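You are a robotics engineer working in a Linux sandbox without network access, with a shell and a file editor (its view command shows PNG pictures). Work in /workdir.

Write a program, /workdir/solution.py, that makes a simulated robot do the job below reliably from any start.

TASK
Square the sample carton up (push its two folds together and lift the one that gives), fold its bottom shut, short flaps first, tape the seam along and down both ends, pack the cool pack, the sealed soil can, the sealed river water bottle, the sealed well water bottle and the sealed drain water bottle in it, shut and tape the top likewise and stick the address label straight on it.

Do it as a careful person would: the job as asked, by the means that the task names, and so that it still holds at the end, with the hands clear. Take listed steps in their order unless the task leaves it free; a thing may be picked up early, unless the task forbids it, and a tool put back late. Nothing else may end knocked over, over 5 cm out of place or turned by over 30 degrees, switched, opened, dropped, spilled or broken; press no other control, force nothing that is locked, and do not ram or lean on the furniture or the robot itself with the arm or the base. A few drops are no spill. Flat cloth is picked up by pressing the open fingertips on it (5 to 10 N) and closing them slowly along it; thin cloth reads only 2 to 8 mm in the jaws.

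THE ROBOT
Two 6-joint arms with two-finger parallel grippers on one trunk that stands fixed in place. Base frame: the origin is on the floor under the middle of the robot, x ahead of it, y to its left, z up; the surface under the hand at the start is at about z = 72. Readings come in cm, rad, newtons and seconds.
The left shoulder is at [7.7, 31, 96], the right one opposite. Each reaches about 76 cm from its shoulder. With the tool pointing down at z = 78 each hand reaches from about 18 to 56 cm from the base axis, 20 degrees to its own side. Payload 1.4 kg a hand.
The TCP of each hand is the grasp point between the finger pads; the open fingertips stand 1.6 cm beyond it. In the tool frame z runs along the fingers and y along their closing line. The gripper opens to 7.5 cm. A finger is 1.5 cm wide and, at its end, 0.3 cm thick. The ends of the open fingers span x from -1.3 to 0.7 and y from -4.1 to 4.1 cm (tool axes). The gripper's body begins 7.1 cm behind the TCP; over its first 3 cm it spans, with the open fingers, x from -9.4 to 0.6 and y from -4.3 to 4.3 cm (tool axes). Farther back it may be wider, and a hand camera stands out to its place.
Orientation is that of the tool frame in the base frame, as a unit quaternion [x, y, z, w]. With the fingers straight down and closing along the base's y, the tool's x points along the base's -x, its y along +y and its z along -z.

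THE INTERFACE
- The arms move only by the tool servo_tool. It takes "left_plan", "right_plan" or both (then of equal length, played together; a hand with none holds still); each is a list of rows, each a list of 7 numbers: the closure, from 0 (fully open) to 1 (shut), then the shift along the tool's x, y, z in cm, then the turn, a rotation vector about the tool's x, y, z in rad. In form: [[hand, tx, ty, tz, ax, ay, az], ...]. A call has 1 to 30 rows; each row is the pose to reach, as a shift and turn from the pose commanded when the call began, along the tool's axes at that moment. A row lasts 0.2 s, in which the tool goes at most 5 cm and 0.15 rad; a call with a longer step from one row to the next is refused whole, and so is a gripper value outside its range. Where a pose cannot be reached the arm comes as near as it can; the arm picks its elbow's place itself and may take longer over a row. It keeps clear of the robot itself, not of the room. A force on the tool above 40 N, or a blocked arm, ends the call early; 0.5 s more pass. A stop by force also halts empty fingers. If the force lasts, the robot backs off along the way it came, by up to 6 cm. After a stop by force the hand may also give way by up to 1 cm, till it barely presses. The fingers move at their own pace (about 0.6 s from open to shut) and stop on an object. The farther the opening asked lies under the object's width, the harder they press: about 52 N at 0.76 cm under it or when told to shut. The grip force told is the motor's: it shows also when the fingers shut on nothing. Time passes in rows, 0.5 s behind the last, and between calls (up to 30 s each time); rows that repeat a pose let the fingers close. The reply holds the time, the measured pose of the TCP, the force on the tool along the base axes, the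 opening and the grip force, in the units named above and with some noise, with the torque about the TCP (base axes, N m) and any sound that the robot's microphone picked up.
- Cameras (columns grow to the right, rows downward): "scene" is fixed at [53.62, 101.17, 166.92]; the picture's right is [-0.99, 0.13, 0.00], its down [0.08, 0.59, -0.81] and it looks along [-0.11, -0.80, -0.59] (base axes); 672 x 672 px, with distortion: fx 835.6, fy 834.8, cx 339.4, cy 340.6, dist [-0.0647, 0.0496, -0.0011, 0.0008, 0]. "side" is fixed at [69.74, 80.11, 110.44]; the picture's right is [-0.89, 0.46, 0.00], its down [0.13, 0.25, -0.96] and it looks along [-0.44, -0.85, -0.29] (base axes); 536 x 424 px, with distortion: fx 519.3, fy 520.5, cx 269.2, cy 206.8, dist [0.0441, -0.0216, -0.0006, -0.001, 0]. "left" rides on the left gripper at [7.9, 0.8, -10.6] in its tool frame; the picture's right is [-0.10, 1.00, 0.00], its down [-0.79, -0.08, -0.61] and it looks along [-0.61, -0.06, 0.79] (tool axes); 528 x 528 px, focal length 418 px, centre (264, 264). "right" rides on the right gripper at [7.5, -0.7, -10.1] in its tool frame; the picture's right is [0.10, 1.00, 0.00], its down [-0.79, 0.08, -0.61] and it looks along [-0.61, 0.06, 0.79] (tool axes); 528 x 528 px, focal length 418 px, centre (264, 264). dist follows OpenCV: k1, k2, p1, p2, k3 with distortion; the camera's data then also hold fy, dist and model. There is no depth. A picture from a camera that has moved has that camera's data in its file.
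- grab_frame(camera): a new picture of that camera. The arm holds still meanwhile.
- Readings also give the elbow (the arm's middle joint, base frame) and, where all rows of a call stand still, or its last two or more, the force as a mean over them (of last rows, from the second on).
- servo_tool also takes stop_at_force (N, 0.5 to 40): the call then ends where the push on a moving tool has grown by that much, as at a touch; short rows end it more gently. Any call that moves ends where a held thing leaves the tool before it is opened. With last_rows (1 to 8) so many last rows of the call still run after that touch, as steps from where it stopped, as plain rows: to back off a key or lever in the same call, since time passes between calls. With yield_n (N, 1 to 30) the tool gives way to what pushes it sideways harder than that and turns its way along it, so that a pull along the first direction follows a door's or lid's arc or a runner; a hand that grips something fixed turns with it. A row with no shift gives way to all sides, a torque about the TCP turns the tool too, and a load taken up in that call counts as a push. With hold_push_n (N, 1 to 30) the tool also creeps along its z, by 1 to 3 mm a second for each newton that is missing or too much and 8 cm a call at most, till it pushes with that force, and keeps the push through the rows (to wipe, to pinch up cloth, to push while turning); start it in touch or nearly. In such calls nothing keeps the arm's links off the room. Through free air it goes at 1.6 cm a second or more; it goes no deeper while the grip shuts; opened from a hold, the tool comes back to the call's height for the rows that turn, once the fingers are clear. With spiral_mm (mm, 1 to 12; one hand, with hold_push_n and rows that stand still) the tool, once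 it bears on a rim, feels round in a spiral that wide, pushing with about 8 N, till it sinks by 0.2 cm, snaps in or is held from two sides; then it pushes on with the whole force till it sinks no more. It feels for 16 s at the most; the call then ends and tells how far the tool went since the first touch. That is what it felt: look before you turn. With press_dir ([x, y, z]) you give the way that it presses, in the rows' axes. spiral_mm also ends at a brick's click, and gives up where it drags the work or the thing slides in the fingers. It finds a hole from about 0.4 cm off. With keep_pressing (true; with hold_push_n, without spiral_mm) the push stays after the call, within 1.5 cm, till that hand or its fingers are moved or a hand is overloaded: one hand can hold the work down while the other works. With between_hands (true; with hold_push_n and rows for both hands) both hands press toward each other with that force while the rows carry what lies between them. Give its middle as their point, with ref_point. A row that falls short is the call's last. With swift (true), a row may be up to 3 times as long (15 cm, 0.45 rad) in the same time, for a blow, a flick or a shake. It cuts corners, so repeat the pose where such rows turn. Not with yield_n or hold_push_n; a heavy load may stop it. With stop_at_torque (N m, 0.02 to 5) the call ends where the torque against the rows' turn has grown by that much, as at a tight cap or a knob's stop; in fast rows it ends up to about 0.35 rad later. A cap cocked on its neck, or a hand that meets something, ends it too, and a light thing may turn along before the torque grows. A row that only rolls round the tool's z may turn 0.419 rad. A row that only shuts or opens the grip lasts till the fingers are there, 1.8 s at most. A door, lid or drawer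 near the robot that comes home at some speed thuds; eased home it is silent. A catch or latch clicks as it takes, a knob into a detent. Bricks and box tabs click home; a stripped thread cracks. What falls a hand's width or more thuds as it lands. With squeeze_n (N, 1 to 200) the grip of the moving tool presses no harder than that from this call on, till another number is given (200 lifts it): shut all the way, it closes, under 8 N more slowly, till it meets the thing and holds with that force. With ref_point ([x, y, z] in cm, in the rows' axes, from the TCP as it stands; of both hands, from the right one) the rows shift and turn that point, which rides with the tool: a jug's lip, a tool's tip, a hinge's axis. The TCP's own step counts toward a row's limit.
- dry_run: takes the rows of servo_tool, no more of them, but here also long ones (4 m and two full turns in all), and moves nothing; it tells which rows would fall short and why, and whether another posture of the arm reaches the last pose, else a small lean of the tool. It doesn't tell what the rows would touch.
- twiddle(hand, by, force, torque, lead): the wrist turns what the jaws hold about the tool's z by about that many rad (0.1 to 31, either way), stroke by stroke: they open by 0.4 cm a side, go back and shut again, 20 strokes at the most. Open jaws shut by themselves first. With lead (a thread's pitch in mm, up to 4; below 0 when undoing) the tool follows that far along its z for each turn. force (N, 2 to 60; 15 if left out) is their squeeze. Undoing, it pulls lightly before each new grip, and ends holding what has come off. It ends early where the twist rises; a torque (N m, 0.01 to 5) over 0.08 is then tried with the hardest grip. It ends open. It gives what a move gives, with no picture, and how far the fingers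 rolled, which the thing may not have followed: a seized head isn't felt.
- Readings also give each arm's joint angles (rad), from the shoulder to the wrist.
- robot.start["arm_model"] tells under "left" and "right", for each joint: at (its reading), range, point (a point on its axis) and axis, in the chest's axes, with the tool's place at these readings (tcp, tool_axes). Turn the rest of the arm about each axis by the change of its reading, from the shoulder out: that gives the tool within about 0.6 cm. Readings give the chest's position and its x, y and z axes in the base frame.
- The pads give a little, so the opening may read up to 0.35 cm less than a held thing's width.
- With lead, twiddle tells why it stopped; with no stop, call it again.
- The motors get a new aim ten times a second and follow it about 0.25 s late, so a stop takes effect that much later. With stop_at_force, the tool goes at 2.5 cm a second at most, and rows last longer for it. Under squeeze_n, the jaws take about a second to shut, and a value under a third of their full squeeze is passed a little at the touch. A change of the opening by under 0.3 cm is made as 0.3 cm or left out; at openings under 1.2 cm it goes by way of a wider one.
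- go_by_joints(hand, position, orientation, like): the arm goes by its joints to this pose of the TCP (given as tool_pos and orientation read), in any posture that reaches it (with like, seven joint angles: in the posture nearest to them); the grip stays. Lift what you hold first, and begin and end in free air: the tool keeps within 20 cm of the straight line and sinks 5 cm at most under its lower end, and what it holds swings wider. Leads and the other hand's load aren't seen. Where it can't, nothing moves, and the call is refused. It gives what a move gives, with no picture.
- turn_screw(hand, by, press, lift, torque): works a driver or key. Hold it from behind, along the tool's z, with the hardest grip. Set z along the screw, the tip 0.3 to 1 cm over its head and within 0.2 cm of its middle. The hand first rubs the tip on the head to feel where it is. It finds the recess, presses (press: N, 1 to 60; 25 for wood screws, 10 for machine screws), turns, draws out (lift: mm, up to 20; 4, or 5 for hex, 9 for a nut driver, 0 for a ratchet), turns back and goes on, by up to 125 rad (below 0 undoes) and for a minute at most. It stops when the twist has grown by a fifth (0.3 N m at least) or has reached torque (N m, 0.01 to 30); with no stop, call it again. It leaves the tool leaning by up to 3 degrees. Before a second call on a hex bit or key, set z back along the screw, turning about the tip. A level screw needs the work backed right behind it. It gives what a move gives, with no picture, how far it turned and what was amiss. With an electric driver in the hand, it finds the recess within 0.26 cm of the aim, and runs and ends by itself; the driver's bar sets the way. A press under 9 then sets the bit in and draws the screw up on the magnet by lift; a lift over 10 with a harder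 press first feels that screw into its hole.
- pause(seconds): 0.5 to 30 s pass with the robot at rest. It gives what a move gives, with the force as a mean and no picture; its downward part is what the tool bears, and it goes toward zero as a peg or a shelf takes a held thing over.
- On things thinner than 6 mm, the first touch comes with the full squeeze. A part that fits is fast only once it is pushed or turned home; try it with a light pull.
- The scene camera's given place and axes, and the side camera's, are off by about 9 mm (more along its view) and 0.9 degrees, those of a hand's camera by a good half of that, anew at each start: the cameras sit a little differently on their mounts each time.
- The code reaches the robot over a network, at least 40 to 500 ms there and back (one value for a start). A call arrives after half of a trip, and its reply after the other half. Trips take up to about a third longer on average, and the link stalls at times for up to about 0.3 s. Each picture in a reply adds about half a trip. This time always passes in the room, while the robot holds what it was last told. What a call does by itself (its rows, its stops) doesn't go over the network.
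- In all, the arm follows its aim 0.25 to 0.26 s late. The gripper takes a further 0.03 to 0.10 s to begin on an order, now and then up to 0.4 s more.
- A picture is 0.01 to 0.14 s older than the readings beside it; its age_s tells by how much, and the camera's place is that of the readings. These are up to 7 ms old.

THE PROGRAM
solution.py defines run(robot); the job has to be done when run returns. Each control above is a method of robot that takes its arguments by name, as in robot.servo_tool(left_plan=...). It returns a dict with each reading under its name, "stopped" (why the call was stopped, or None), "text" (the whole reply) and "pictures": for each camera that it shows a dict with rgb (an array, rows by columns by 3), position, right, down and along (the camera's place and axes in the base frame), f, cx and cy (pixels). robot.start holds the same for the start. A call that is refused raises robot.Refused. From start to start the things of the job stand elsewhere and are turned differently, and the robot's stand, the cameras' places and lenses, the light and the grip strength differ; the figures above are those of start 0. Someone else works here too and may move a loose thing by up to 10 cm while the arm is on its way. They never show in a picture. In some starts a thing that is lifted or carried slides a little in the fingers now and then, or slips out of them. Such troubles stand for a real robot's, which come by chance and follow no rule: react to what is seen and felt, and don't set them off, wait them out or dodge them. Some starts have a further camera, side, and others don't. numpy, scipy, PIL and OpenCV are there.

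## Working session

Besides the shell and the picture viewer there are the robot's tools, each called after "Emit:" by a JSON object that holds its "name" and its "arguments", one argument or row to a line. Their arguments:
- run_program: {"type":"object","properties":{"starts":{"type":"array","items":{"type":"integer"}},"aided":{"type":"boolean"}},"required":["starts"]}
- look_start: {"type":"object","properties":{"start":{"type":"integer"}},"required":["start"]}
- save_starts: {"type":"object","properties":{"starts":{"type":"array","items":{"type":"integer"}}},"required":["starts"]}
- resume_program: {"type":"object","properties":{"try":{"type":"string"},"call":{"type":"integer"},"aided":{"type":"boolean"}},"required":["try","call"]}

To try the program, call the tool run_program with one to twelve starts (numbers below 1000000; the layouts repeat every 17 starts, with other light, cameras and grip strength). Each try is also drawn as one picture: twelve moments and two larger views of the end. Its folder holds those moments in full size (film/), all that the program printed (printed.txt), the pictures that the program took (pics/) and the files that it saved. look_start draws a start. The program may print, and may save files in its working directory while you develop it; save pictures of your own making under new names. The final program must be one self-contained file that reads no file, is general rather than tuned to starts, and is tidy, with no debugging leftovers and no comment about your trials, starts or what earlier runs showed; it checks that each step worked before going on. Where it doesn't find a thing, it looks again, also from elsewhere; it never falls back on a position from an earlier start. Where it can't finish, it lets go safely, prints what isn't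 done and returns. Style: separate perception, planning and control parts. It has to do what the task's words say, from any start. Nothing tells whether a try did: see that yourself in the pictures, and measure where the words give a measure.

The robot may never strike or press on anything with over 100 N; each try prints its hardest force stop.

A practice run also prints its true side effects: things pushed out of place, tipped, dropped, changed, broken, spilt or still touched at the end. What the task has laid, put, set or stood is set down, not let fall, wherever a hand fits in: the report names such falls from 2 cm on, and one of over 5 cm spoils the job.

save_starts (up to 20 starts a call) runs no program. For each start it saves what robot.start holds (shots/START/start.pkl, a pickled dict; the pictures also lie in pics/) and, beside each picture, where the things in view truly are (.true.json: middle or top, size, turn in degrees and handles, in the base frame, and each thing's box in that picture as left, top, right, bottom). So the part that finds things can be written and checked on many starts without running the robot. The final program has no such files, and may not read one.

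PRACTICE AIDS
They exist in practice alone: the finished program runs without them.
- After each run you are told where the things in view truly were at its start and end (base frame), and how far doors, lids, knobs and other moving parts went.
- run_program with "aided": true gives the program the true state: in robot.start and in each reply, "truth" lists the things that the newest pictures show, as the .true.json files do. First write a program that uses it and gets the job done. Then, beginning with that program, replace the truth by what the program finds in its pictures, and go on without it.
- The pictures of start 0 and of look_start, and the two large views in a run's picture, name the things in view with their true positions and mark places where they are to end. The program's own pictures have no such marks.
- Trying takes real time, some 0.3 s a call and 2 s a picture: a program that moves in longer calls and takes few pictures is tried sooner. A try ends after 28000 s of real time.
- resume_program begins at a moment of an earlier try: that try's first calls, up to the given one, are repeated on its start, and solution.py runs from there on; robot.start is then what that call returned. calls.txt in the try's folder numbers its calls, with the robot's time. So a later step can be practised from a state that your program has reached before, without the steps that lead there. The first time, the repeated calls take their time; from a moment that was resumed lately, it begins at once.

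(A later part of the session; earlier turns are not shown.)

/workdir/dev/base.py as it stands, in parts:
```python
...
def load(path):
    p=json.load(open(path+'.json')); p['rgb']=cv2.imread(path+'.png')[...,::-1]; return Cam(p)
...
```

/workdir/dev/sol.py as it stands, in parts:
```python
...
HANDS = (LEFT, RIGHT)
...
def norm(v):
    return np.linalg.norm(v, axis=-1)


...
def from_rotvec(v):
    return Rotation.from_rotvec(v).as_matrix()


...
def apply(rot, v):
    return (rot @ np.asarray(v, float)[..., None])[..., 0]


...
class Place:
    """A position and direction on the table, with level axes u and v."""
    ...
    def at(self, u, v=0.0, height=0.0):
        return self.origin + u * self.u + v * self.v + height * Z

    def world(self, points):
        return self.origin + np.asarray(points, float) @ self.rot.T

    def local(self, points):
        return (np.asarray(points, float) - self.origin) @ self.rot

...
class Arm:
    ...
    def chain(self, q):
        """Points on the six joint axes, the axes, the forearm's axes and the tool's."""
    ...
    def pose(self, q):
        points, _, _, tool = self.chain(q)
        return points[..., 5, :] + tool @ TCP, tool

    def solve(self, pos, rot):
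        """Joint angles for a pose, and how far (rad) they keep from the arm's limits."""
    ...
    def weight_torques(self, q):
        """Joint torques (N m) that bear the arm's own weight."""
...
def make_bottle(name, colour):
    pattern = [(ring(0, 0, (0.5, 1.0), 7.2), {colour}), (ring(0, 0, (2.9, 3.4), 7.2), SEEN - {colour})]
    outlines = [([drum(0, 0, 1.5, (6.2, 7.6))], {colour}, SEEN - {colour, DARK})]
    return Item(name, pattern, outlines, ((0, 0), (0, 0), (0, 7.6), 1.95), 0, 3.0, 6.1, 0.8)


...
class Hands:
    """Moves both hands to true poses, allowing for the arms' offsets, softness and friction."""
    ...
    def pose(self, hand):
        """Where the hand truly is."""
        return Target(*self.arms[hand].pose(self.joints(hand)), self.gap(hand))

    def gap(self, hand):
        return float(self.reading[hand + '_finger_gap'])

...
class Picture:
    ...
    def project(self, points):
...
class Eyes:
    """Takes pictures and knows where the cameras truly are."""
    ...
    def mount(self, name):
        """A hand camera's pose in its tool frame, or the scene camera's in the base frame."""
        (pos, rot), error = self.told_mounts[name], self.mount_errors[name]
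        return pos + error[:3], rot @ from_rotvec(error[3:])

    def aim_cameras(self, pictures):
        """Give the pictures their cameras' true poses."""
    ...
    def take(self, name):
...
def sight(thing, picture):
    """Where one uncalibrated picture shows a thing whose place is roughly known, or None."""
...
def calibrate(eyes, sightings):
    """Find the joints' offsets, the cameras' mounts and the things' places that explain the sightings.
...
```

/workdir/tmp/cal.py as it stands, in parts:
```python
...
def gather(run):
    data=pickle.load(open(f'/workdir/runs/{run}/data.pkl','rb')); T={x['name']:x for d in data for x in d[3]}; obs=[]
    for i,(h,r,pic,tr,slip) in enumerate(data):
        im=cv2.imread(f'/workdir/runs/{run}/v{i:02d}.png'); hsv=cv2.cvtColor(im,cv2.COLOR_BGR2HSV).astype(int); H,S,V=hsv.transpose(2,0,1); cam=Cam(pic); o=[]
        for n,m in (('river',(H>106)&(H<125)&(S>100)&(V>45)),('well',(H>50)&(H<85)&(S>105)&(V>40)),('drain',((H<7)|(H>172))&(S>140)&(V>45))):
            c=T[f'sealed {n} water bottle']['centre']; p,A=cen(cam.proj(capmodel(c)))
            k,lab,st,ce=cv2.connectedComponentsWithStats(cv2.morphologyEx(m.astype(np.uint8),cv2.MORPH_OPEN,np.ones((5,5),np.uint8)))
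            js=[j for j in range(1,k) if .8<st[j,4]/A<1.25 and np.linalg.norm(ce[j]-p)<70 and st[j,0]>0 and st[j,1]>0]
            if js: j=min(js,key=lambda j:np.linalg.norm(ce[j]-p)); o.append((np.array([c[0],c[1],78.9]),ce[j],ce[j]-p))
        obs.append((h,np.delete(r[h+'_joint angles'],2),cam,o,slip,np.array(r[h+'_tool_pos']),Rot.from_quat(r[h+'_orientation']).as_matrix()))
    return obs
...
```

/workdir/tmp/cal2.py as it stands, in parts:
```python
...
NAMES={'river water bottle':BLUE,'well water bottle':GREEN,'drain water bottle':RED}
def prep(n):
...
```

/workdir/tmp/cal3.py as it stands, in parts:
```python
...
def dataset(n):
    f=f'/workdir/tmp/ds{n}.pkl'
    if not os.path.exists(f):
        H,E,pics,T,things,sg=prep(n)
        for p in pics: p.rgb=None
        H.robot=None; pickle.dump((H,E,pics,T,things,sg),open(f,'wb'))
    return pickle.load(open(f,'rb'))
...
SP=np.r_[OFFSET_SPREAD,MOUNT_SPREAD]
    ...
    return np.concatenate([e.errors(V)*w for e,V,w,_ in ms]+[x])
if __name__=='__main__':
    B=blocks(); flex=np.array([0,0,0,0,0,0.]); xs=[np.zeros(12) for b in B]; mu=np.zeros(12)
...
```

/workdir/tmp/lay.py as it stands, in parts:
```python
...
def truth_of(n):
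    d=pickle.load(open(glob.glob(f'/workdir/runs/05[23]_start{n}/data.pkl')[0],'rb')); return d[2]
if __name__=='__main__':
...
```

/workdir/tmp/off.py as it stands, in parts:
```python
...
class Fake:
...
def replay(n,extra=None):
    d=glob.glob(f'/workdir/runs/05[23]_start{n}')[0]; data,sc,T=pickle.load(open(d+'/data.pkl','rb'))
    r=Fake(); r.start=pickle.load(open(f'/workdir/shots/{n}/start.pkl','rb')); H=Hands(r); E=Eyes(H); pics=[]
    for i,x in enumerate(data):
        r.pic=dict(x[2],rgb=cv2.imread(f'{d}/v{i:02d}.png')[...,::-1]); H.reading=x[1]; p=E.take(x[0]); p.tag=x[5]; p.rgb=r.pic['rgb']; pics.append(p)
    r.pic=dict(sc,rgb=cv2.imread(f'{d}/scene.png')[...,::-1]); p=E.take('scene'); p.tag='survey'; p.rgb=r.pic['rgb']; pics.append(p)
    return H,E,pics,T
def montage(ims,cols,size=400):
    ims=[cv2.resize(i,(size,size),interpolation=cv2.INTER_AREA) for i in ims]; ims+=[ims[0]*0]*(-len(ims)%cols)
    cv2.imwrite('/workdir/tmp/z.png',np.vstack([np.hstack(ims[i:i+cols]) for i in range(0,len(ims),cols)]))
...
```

```bash
cd /workdir/tmp; cat > cal4.py <<'EOF'
from cal3 import *
def extra(run,n):
    data=pickle.load(open(f'/workdir/runs/{run}/data.pkl','rb')); T={x['name'].replace('sealed ',''):x for d in data for x in d[3]}
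    r=Fake(); r.start=pickle.load(open(f'/workdir/shots/{n}/start.pkl','rb')); H=Hands(r); E=Eyes(H); out=[]
    for i,x in enumerate(data):
        r.pic=dict(x[2],rgb=cv2.imread(f'/workdir/runs/{run}/v{i:02d}.png')[...,::-1]); H.reading=x[1]; p=E.take(x[0])
        for k,c in NAMES.items():
            t=make_bottle(k,c); t.place=Place(*T[k]['centre'][:2]); pl=sight(t,p)
            if pl is not None: out.append((t,p,pl,x[4]))
    return out
def obs():
    if os.path.exists('obs.pkl'): return pickle.load(open('obs.pkl','rb'))
    O={}
    for n in range(17):
        H,E,pics,T,things,sg=dataset(n); data=pickle.load(open(glob.glob(f'/workdir/runs/05[23]_start{n}/data.pkl')[0],'rb'))[0]
        sg=[(t,p,pl,data[pics.index(p)][4]) for t,p,pl in sg if p.name!='scene' and not t.period]
        if n in (3,7): sg+=extra(f'051_start{n}',n)
        for h in HANDS:
            o=[(p.joints,sl,np.r_[T[t.name]['centre'][:2],78.9],p.project(pl.at(0,0,6.9))) for t,p,pl,sl in sg if p.name==h and norm(pl.origin[:2]-T[t.name]['centre'][:2])<8]
            O[n,h]=(E.told_mounts[h],pics[HANDS.index(h)].focal,*[np.array(a) for a in zip(*o)])
    pickle.dump(O,open('obs.pkl','wb')); return O
O=obs()
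def res(key,x,g,use):
    (mp,mr),f,q,sl,P,uv=O[key]; A=Arm(key[1]); x=x*SP; tq=A.weight_torques(q); G=(g*use)[:24].reshape(4,6); e=(g*use)[24:]
    pts,ax,_,tool=A.chain(q); side=(ax*np.cross(tool[:,None,:,0]*.01,Z)).sum(-1)*9
    tq=tq+side*e[0]
    q2=q+x[:6]-G[0]*1e-3*tq-G[1]*1e-3*np.tanh(tq/.1)-G[2]*1e-3*sl+G[3]*1e-3*(q-[0,.5,1.5,0,1.57,0])
    p,R=A.pose(q2); pos=p+R@(mp+x[6:9]); RR=R@mr@from_rotvec(x[9:]); d=apply(np.swapaxes(RR,1,2),P+[0,0,e[1]*.1]-pos)
    return np.r_[(d[:,:2]/d[:,2:]*f*(1+e[2]*1e-3)+264+e[3:5]*.1-uv).ravel(),x/SP]
def run(use):
    g=np.zeros(29); xs={k:np.zeros(12) for k in O}; idx=np.nonzero(use)[0]
    for it in range(6):
        A=np.eye(len(idx))*1e-2; b=g[idx]*1e-2; keep={}; tot=0; rr=[]
        for k,x in xs.items():
            r=res(k,x,g,use); rr.append(r[:-12]); J=np.array([(res(k,x+d*1e-3,g,use)-r)/1e-3 for d in np.eye(12)]).T; F=np.array([(res(k,x,g+d*1e-2,use)-r)/1e-2 for d in np.eye(29)[idx]]).T
            w=(1+r**2/2)**-.5 if it>1 else np.ones(len(r)); w[-12:]=1; J*=w[:,None]; F*=w[:,None]; r=r*w; tot+=r@r
            P=np.linalg.pinv(J); Fp=F-J@(P@F); A+=Fp.T@Fp; b+=Fp.T@r; keep[k]=(P,F,r)
        d=-np.linalg.solve(A,b); g[idx]+=d
        for k,(P,F,r) in keep.items(): xs[k]=xs[k]-P@(r+F@d)
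    print('cost',round(tot),'mad %.2f'%np.median(np.abs(np.concatenate(rr))),'\n  g',g[idx].round(1),'\n  s',np.sqrt(np.diag(np.linalg.inv(A))).round(1))
    return g,xs
if __name__=='__main__':
    U=lambda *r: np.array([any(a<=i<b for a,b in r) for i in range(29)],float)
    for u in (U((25,29)),U((0,6),(24,29)),U((6,12),(24,29)),U((12,18),(25,29)),U((18,24),(25,29)),U((0,18),(24,29))): g,xs=run(u)
    Xs=np.array(list(xs.values()))*SP; Xs[:,:6]=np.degrees(Xs[:,:6]); Xs[:,9:]=np.degrees(Xs[:,9:])
    for k in (0,1): print('mean',Xs[k::2].mean(0),'\nstd',Xs[k::2].std(0))
EOF
python3 cal4.py
```

```text
cost 1096 mad 0.67 
  g [-5.9 -0.6 -7.2 -6.6] 
  s [0.7 1.4 5.3 4.9]
cost 1056 mad 0.63 
  g [ 0.   0.9  1.8  0.2  4.7  0.5 13.8 -3.8 -1.2 -8.8  1.9] 
  s [10.   0.1  0.7  1.1  1.7  1.1  5.5  0.9  1.6  5.2  5. ]
cost 1065 mad 0.62 
  g [ 0.   3.9  5.6  2.2  2.9  3.3  0.7 -7.   0.1 -8.5 -3. ] 
  s [10.   0.7  4.6  0.9  0.4  2.4  0.3  0.8  1.5  5.2  4.9]
cost 960 mad 0.53 
  g [  2.7   0.1   0.3   0.2   0.6   0.8  -3.6  -3.2 -10.1  -6.2] 
  s [0.1 0.2 0.1 0.1 0.2 0.3 0.8 1.4 5.2 4.8]
cost 1065 mad 0.62 
  g [-1.7  7.2  0.5 -1.4 -0.1 -1.6 -2.2  1.2 -8.2 -8.4] 
  s [0.7 1.9 1.4 1.3 1.2 0.4 1.  1.7 5.2 5.2]
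cost 890 mad 0.49 
  g [  0.    1.    0.4   3.9  -3.6   0.6   0.    2.9  -0.2   1.3   4.8   5.8   2.6   0.4   0.1   0.2   0.5   0.4   0.4  -3.   -1.6 -11.8   0.5] 
  s [10.   0.1  1.1  1.6  3.8 10.  10.   0.8  7.2  1.1  0.6  3.8  0.1  0.2  0.1  0.1  0.2  0.3  0.2  1.1  1.6  5.2  5.1]
mean [-0.41 -0.25 -0.17  0.34 -0.44 -0.49  0.01 -0.02  0.17 -0.07  0.07  0.08] 
std [0.88 0.64 1.23 2.44 1.89 2.36 0.48 0.2  0.66 0.29 0.21 0.19]
mean [-0.07 -0.39  0.17 -0.26  0.26  0.15  0.    0.04 -0.08 -0.08 -0.   -0.01] 
std [0.56 0.27 0.48 1.36 1.61 1.96 0.29 0.28 0.31 0.31 0.18 0.11]
```

```bash
cd /workdir/tmp; cat > fing.py <<'EOF'
from off import *
def finger(side,gap,P):
    x0,x1,t,z,xb0,xb1,tb,zb=P
    return np.array([[x,side*(gap/2+y),z] for x in (x0,x1) for y in (0,t)]+[[x,side*(gap/2+y),zb] for x in (xb0,xb1) for y in (0,tb)])
P0=[-.4,.7,.3,1.6,-3,.7,.9,-1]
if __name__=='__main__':
    ims=[]
    for n in (0,3,5,9):
        r=Fake(); r.start=pickle.load(open(f'/workdir/shots/{n}/start.pkl','rb')); H=Hands(r); E=Eyes(H)
        for h in HANDS:
            r.pic=r.start['pictures'][h]; p=E.take(h); p.pos,p.rot=E.mount(h); im=cv2.resize(np.uint8(255*(r.pic['rgb'][...,::-1]/255)**.6),None,fx=2,fy=2)
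            for s in (1,-1): cv2.polylines(im,[cv2.convexHull(np.int32(p.project(finger(s,H.gap(h),P0))*2))],True,(0,255,255))
            ims.append(im[340:700,160:900])
    cv2.imwrite('z.png',np.vstack([np.hstack(ims[i:i+2]) for i in range(0,8,2)]))
EOF
python3 fing.py
```

```text
(no output)
```

View /workdir/tmp/z.png

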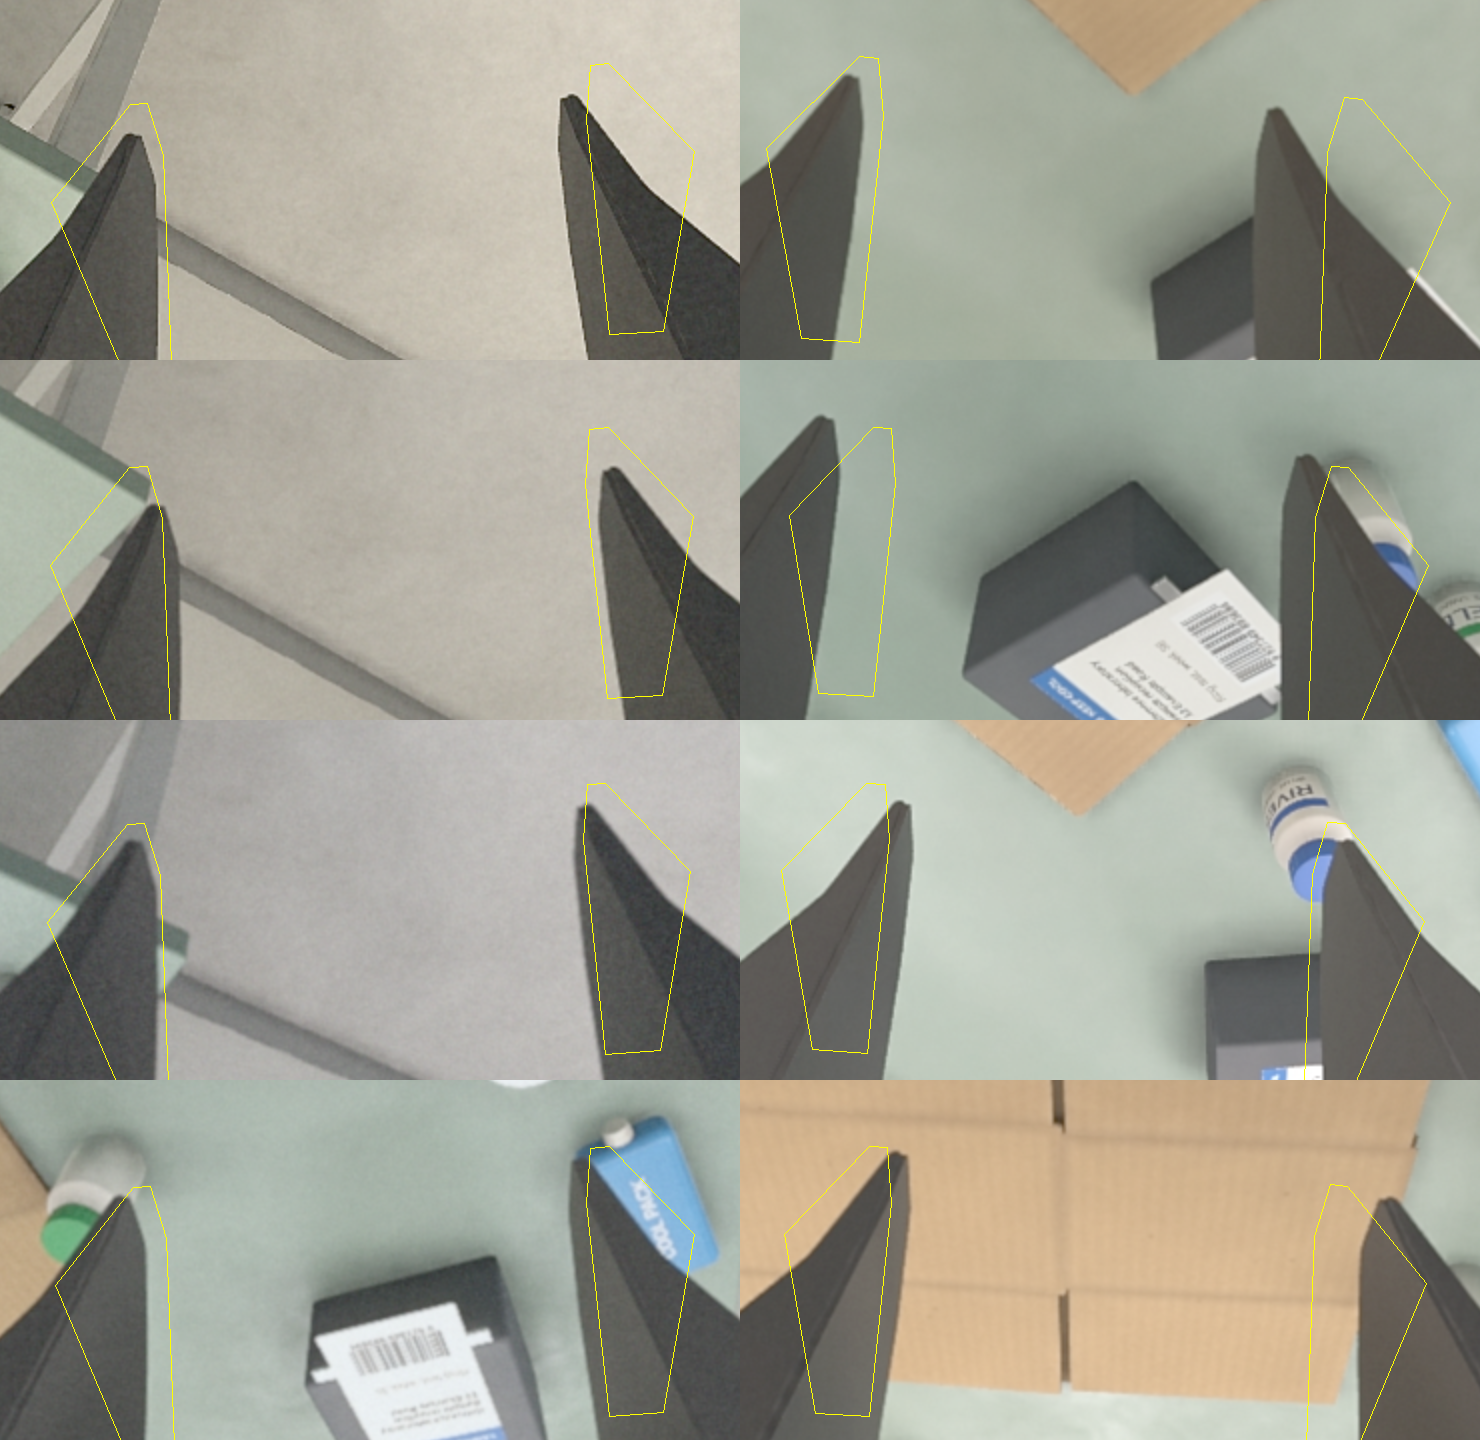

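```bash
cd /workdir/tmp
cat > leaf.py <<'EOF'
from cal3 import *
def calibrated(n):
    H,E,pics,T,things,sg=prep(n); calibrate(E,[s for s in sg if norm(s[2].origin[:2]-T[s[0].name]['centre'][:2])<8]); E.aim_cameras(pics); return H,E,pics,T,things
if __name__=='__main__':
  ims=[]
  for n,k in ((1,-1),(2,-1),(7,-1),(13,-1),(10,-1),(15,-1)):
    H,E,pics,T,things=calibrated(n); p=pics[k]; x=T['carton leaflet']; P=Place(*x['centre'][:2],x['yaw']); im=p.rgb[...,::-1].copy()
    for seg,c in (([(-21,-9.65,0),(21,-9.65,0),(21,9.65,0),(-21,9.65,0)],(0,0,255)),([(-21,-9.65,0),(21,-9.65,0),(21,4,26.5),(-21,4,26.5)],(255,0,0))):
        cv2.polylines(im,[np.int32(p.project(P.world(seg)))],True,c)
    c=np.int32(np.clip(p.project(P.at(0,0,12)),150,672-150)); ims.append(im[c[1]-150:c[1]+150,c[0]-150:c[0]+150])
    g=T['red tape gun']; print(n,x['yaw'],Place(*g['centre'][:2],g['yaw']-10).local(x['centre']))
  montage(ims,3,450)
EOF
python3 leaf.py
```

```text
1 -135.0 [27.65 11.24 13.3 ]
2 -134.0 [27.93  8.56 13.3 ]Traceback (most recent call last):
  File "/workdir/tmp/leaf.py", line 7, in <module>
    H,E,pics,T,things=calibrated(n); p=pics[k]; x=T['carton leaflet']; P=Place(*x['centre'][:2],x['yaw']); im=p.rgb[...,::-1].copy()
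                                                  ~^^^^^^^^^^^^^^^^^^
KeyError: 'carton leaflet'
```

View /workdir/tmp/z.png

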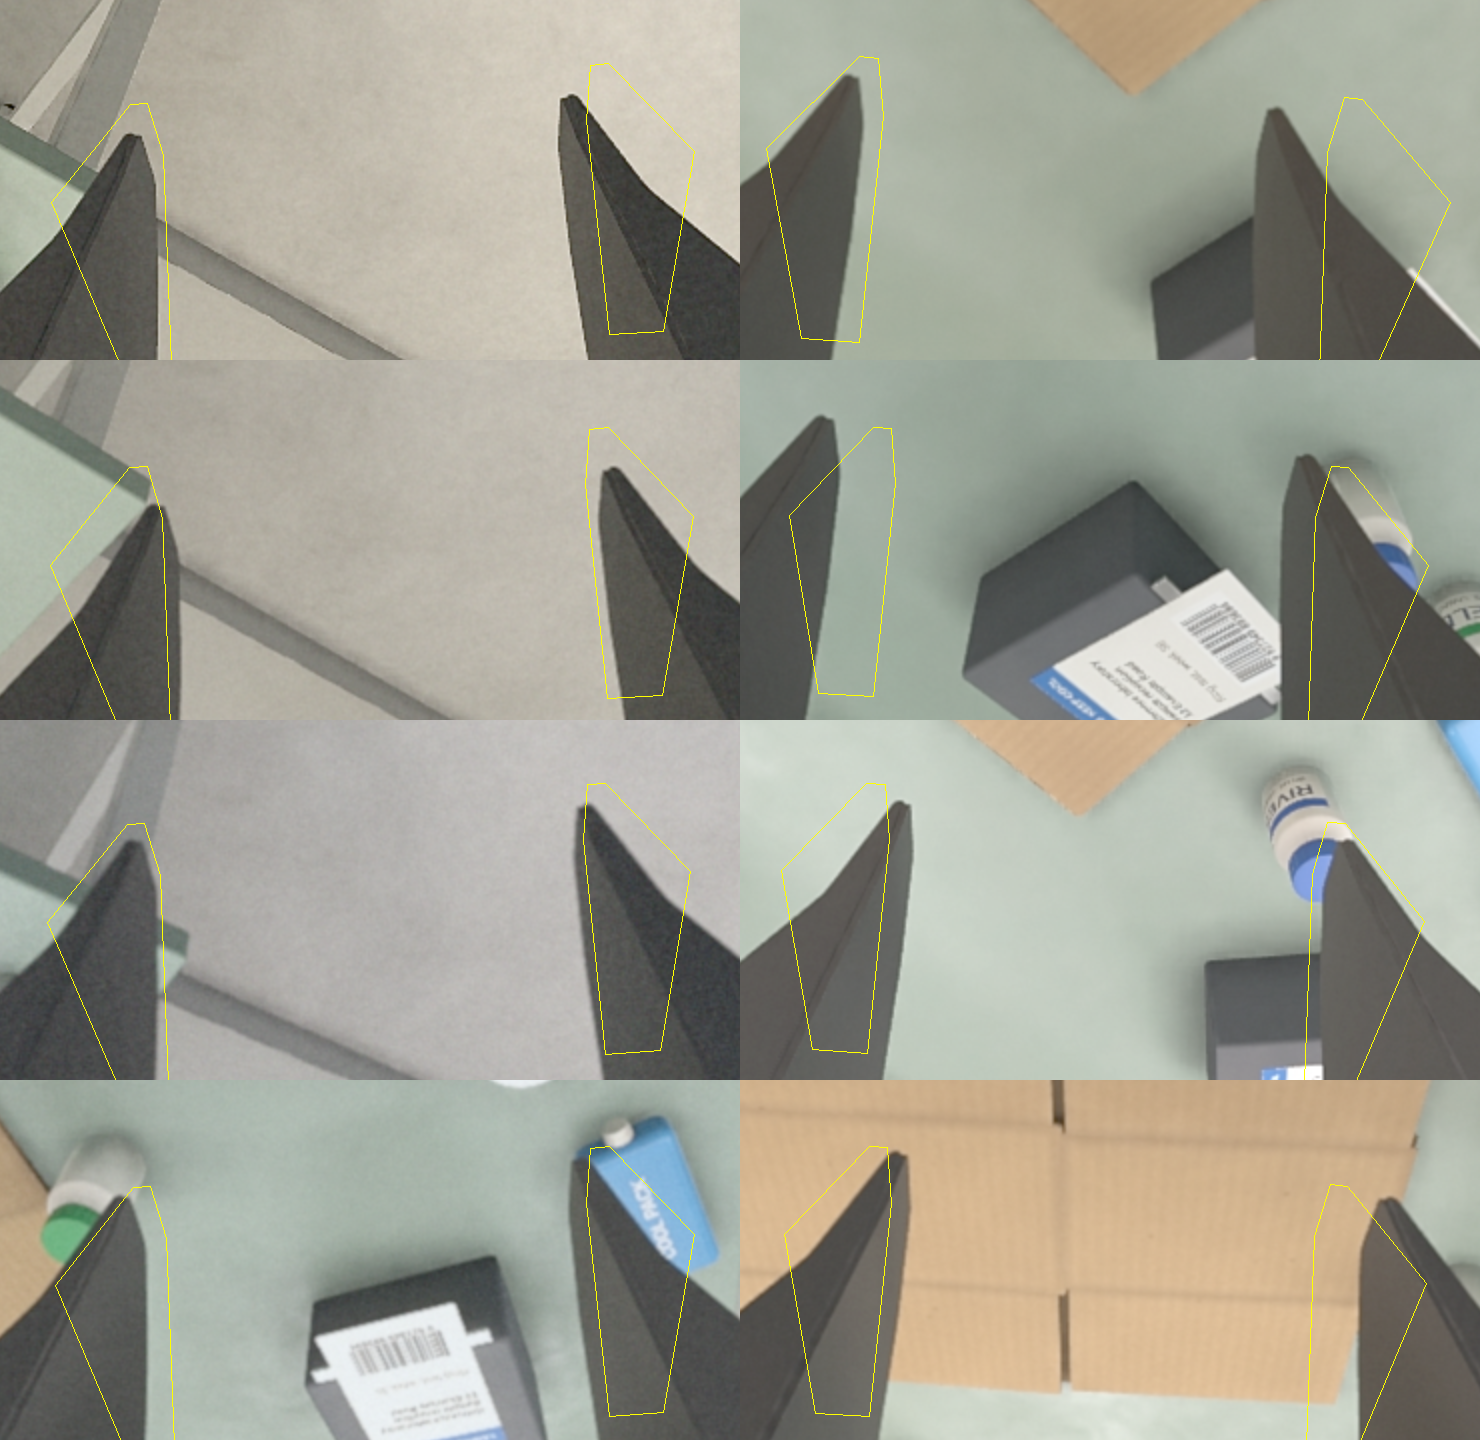

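```bash
cd /workdir/tmp; rm z.png; sed -i 's/((1,-1),(2,-1),(7,-1),(13,-1),(10,-1),(15,-1))/((1,-1),(2,-1),(6,-1),(13,-1),(10,-1),(16,-1))/' leaf.py; python3 leaf.py
```

```text
1 -135.0 [27.65 11.24 13.3 ]
2 -134.0 [27.93  8.56 13.3 ]
6 -138.0 [28.43 10.18 13.3 ]
13 -137.0 [28.57 11.46 13.3 ]
10 -135.0 [28.    6.79 13.3 ]
16 -135.0 [28.5   9.55 13.3 ]
```

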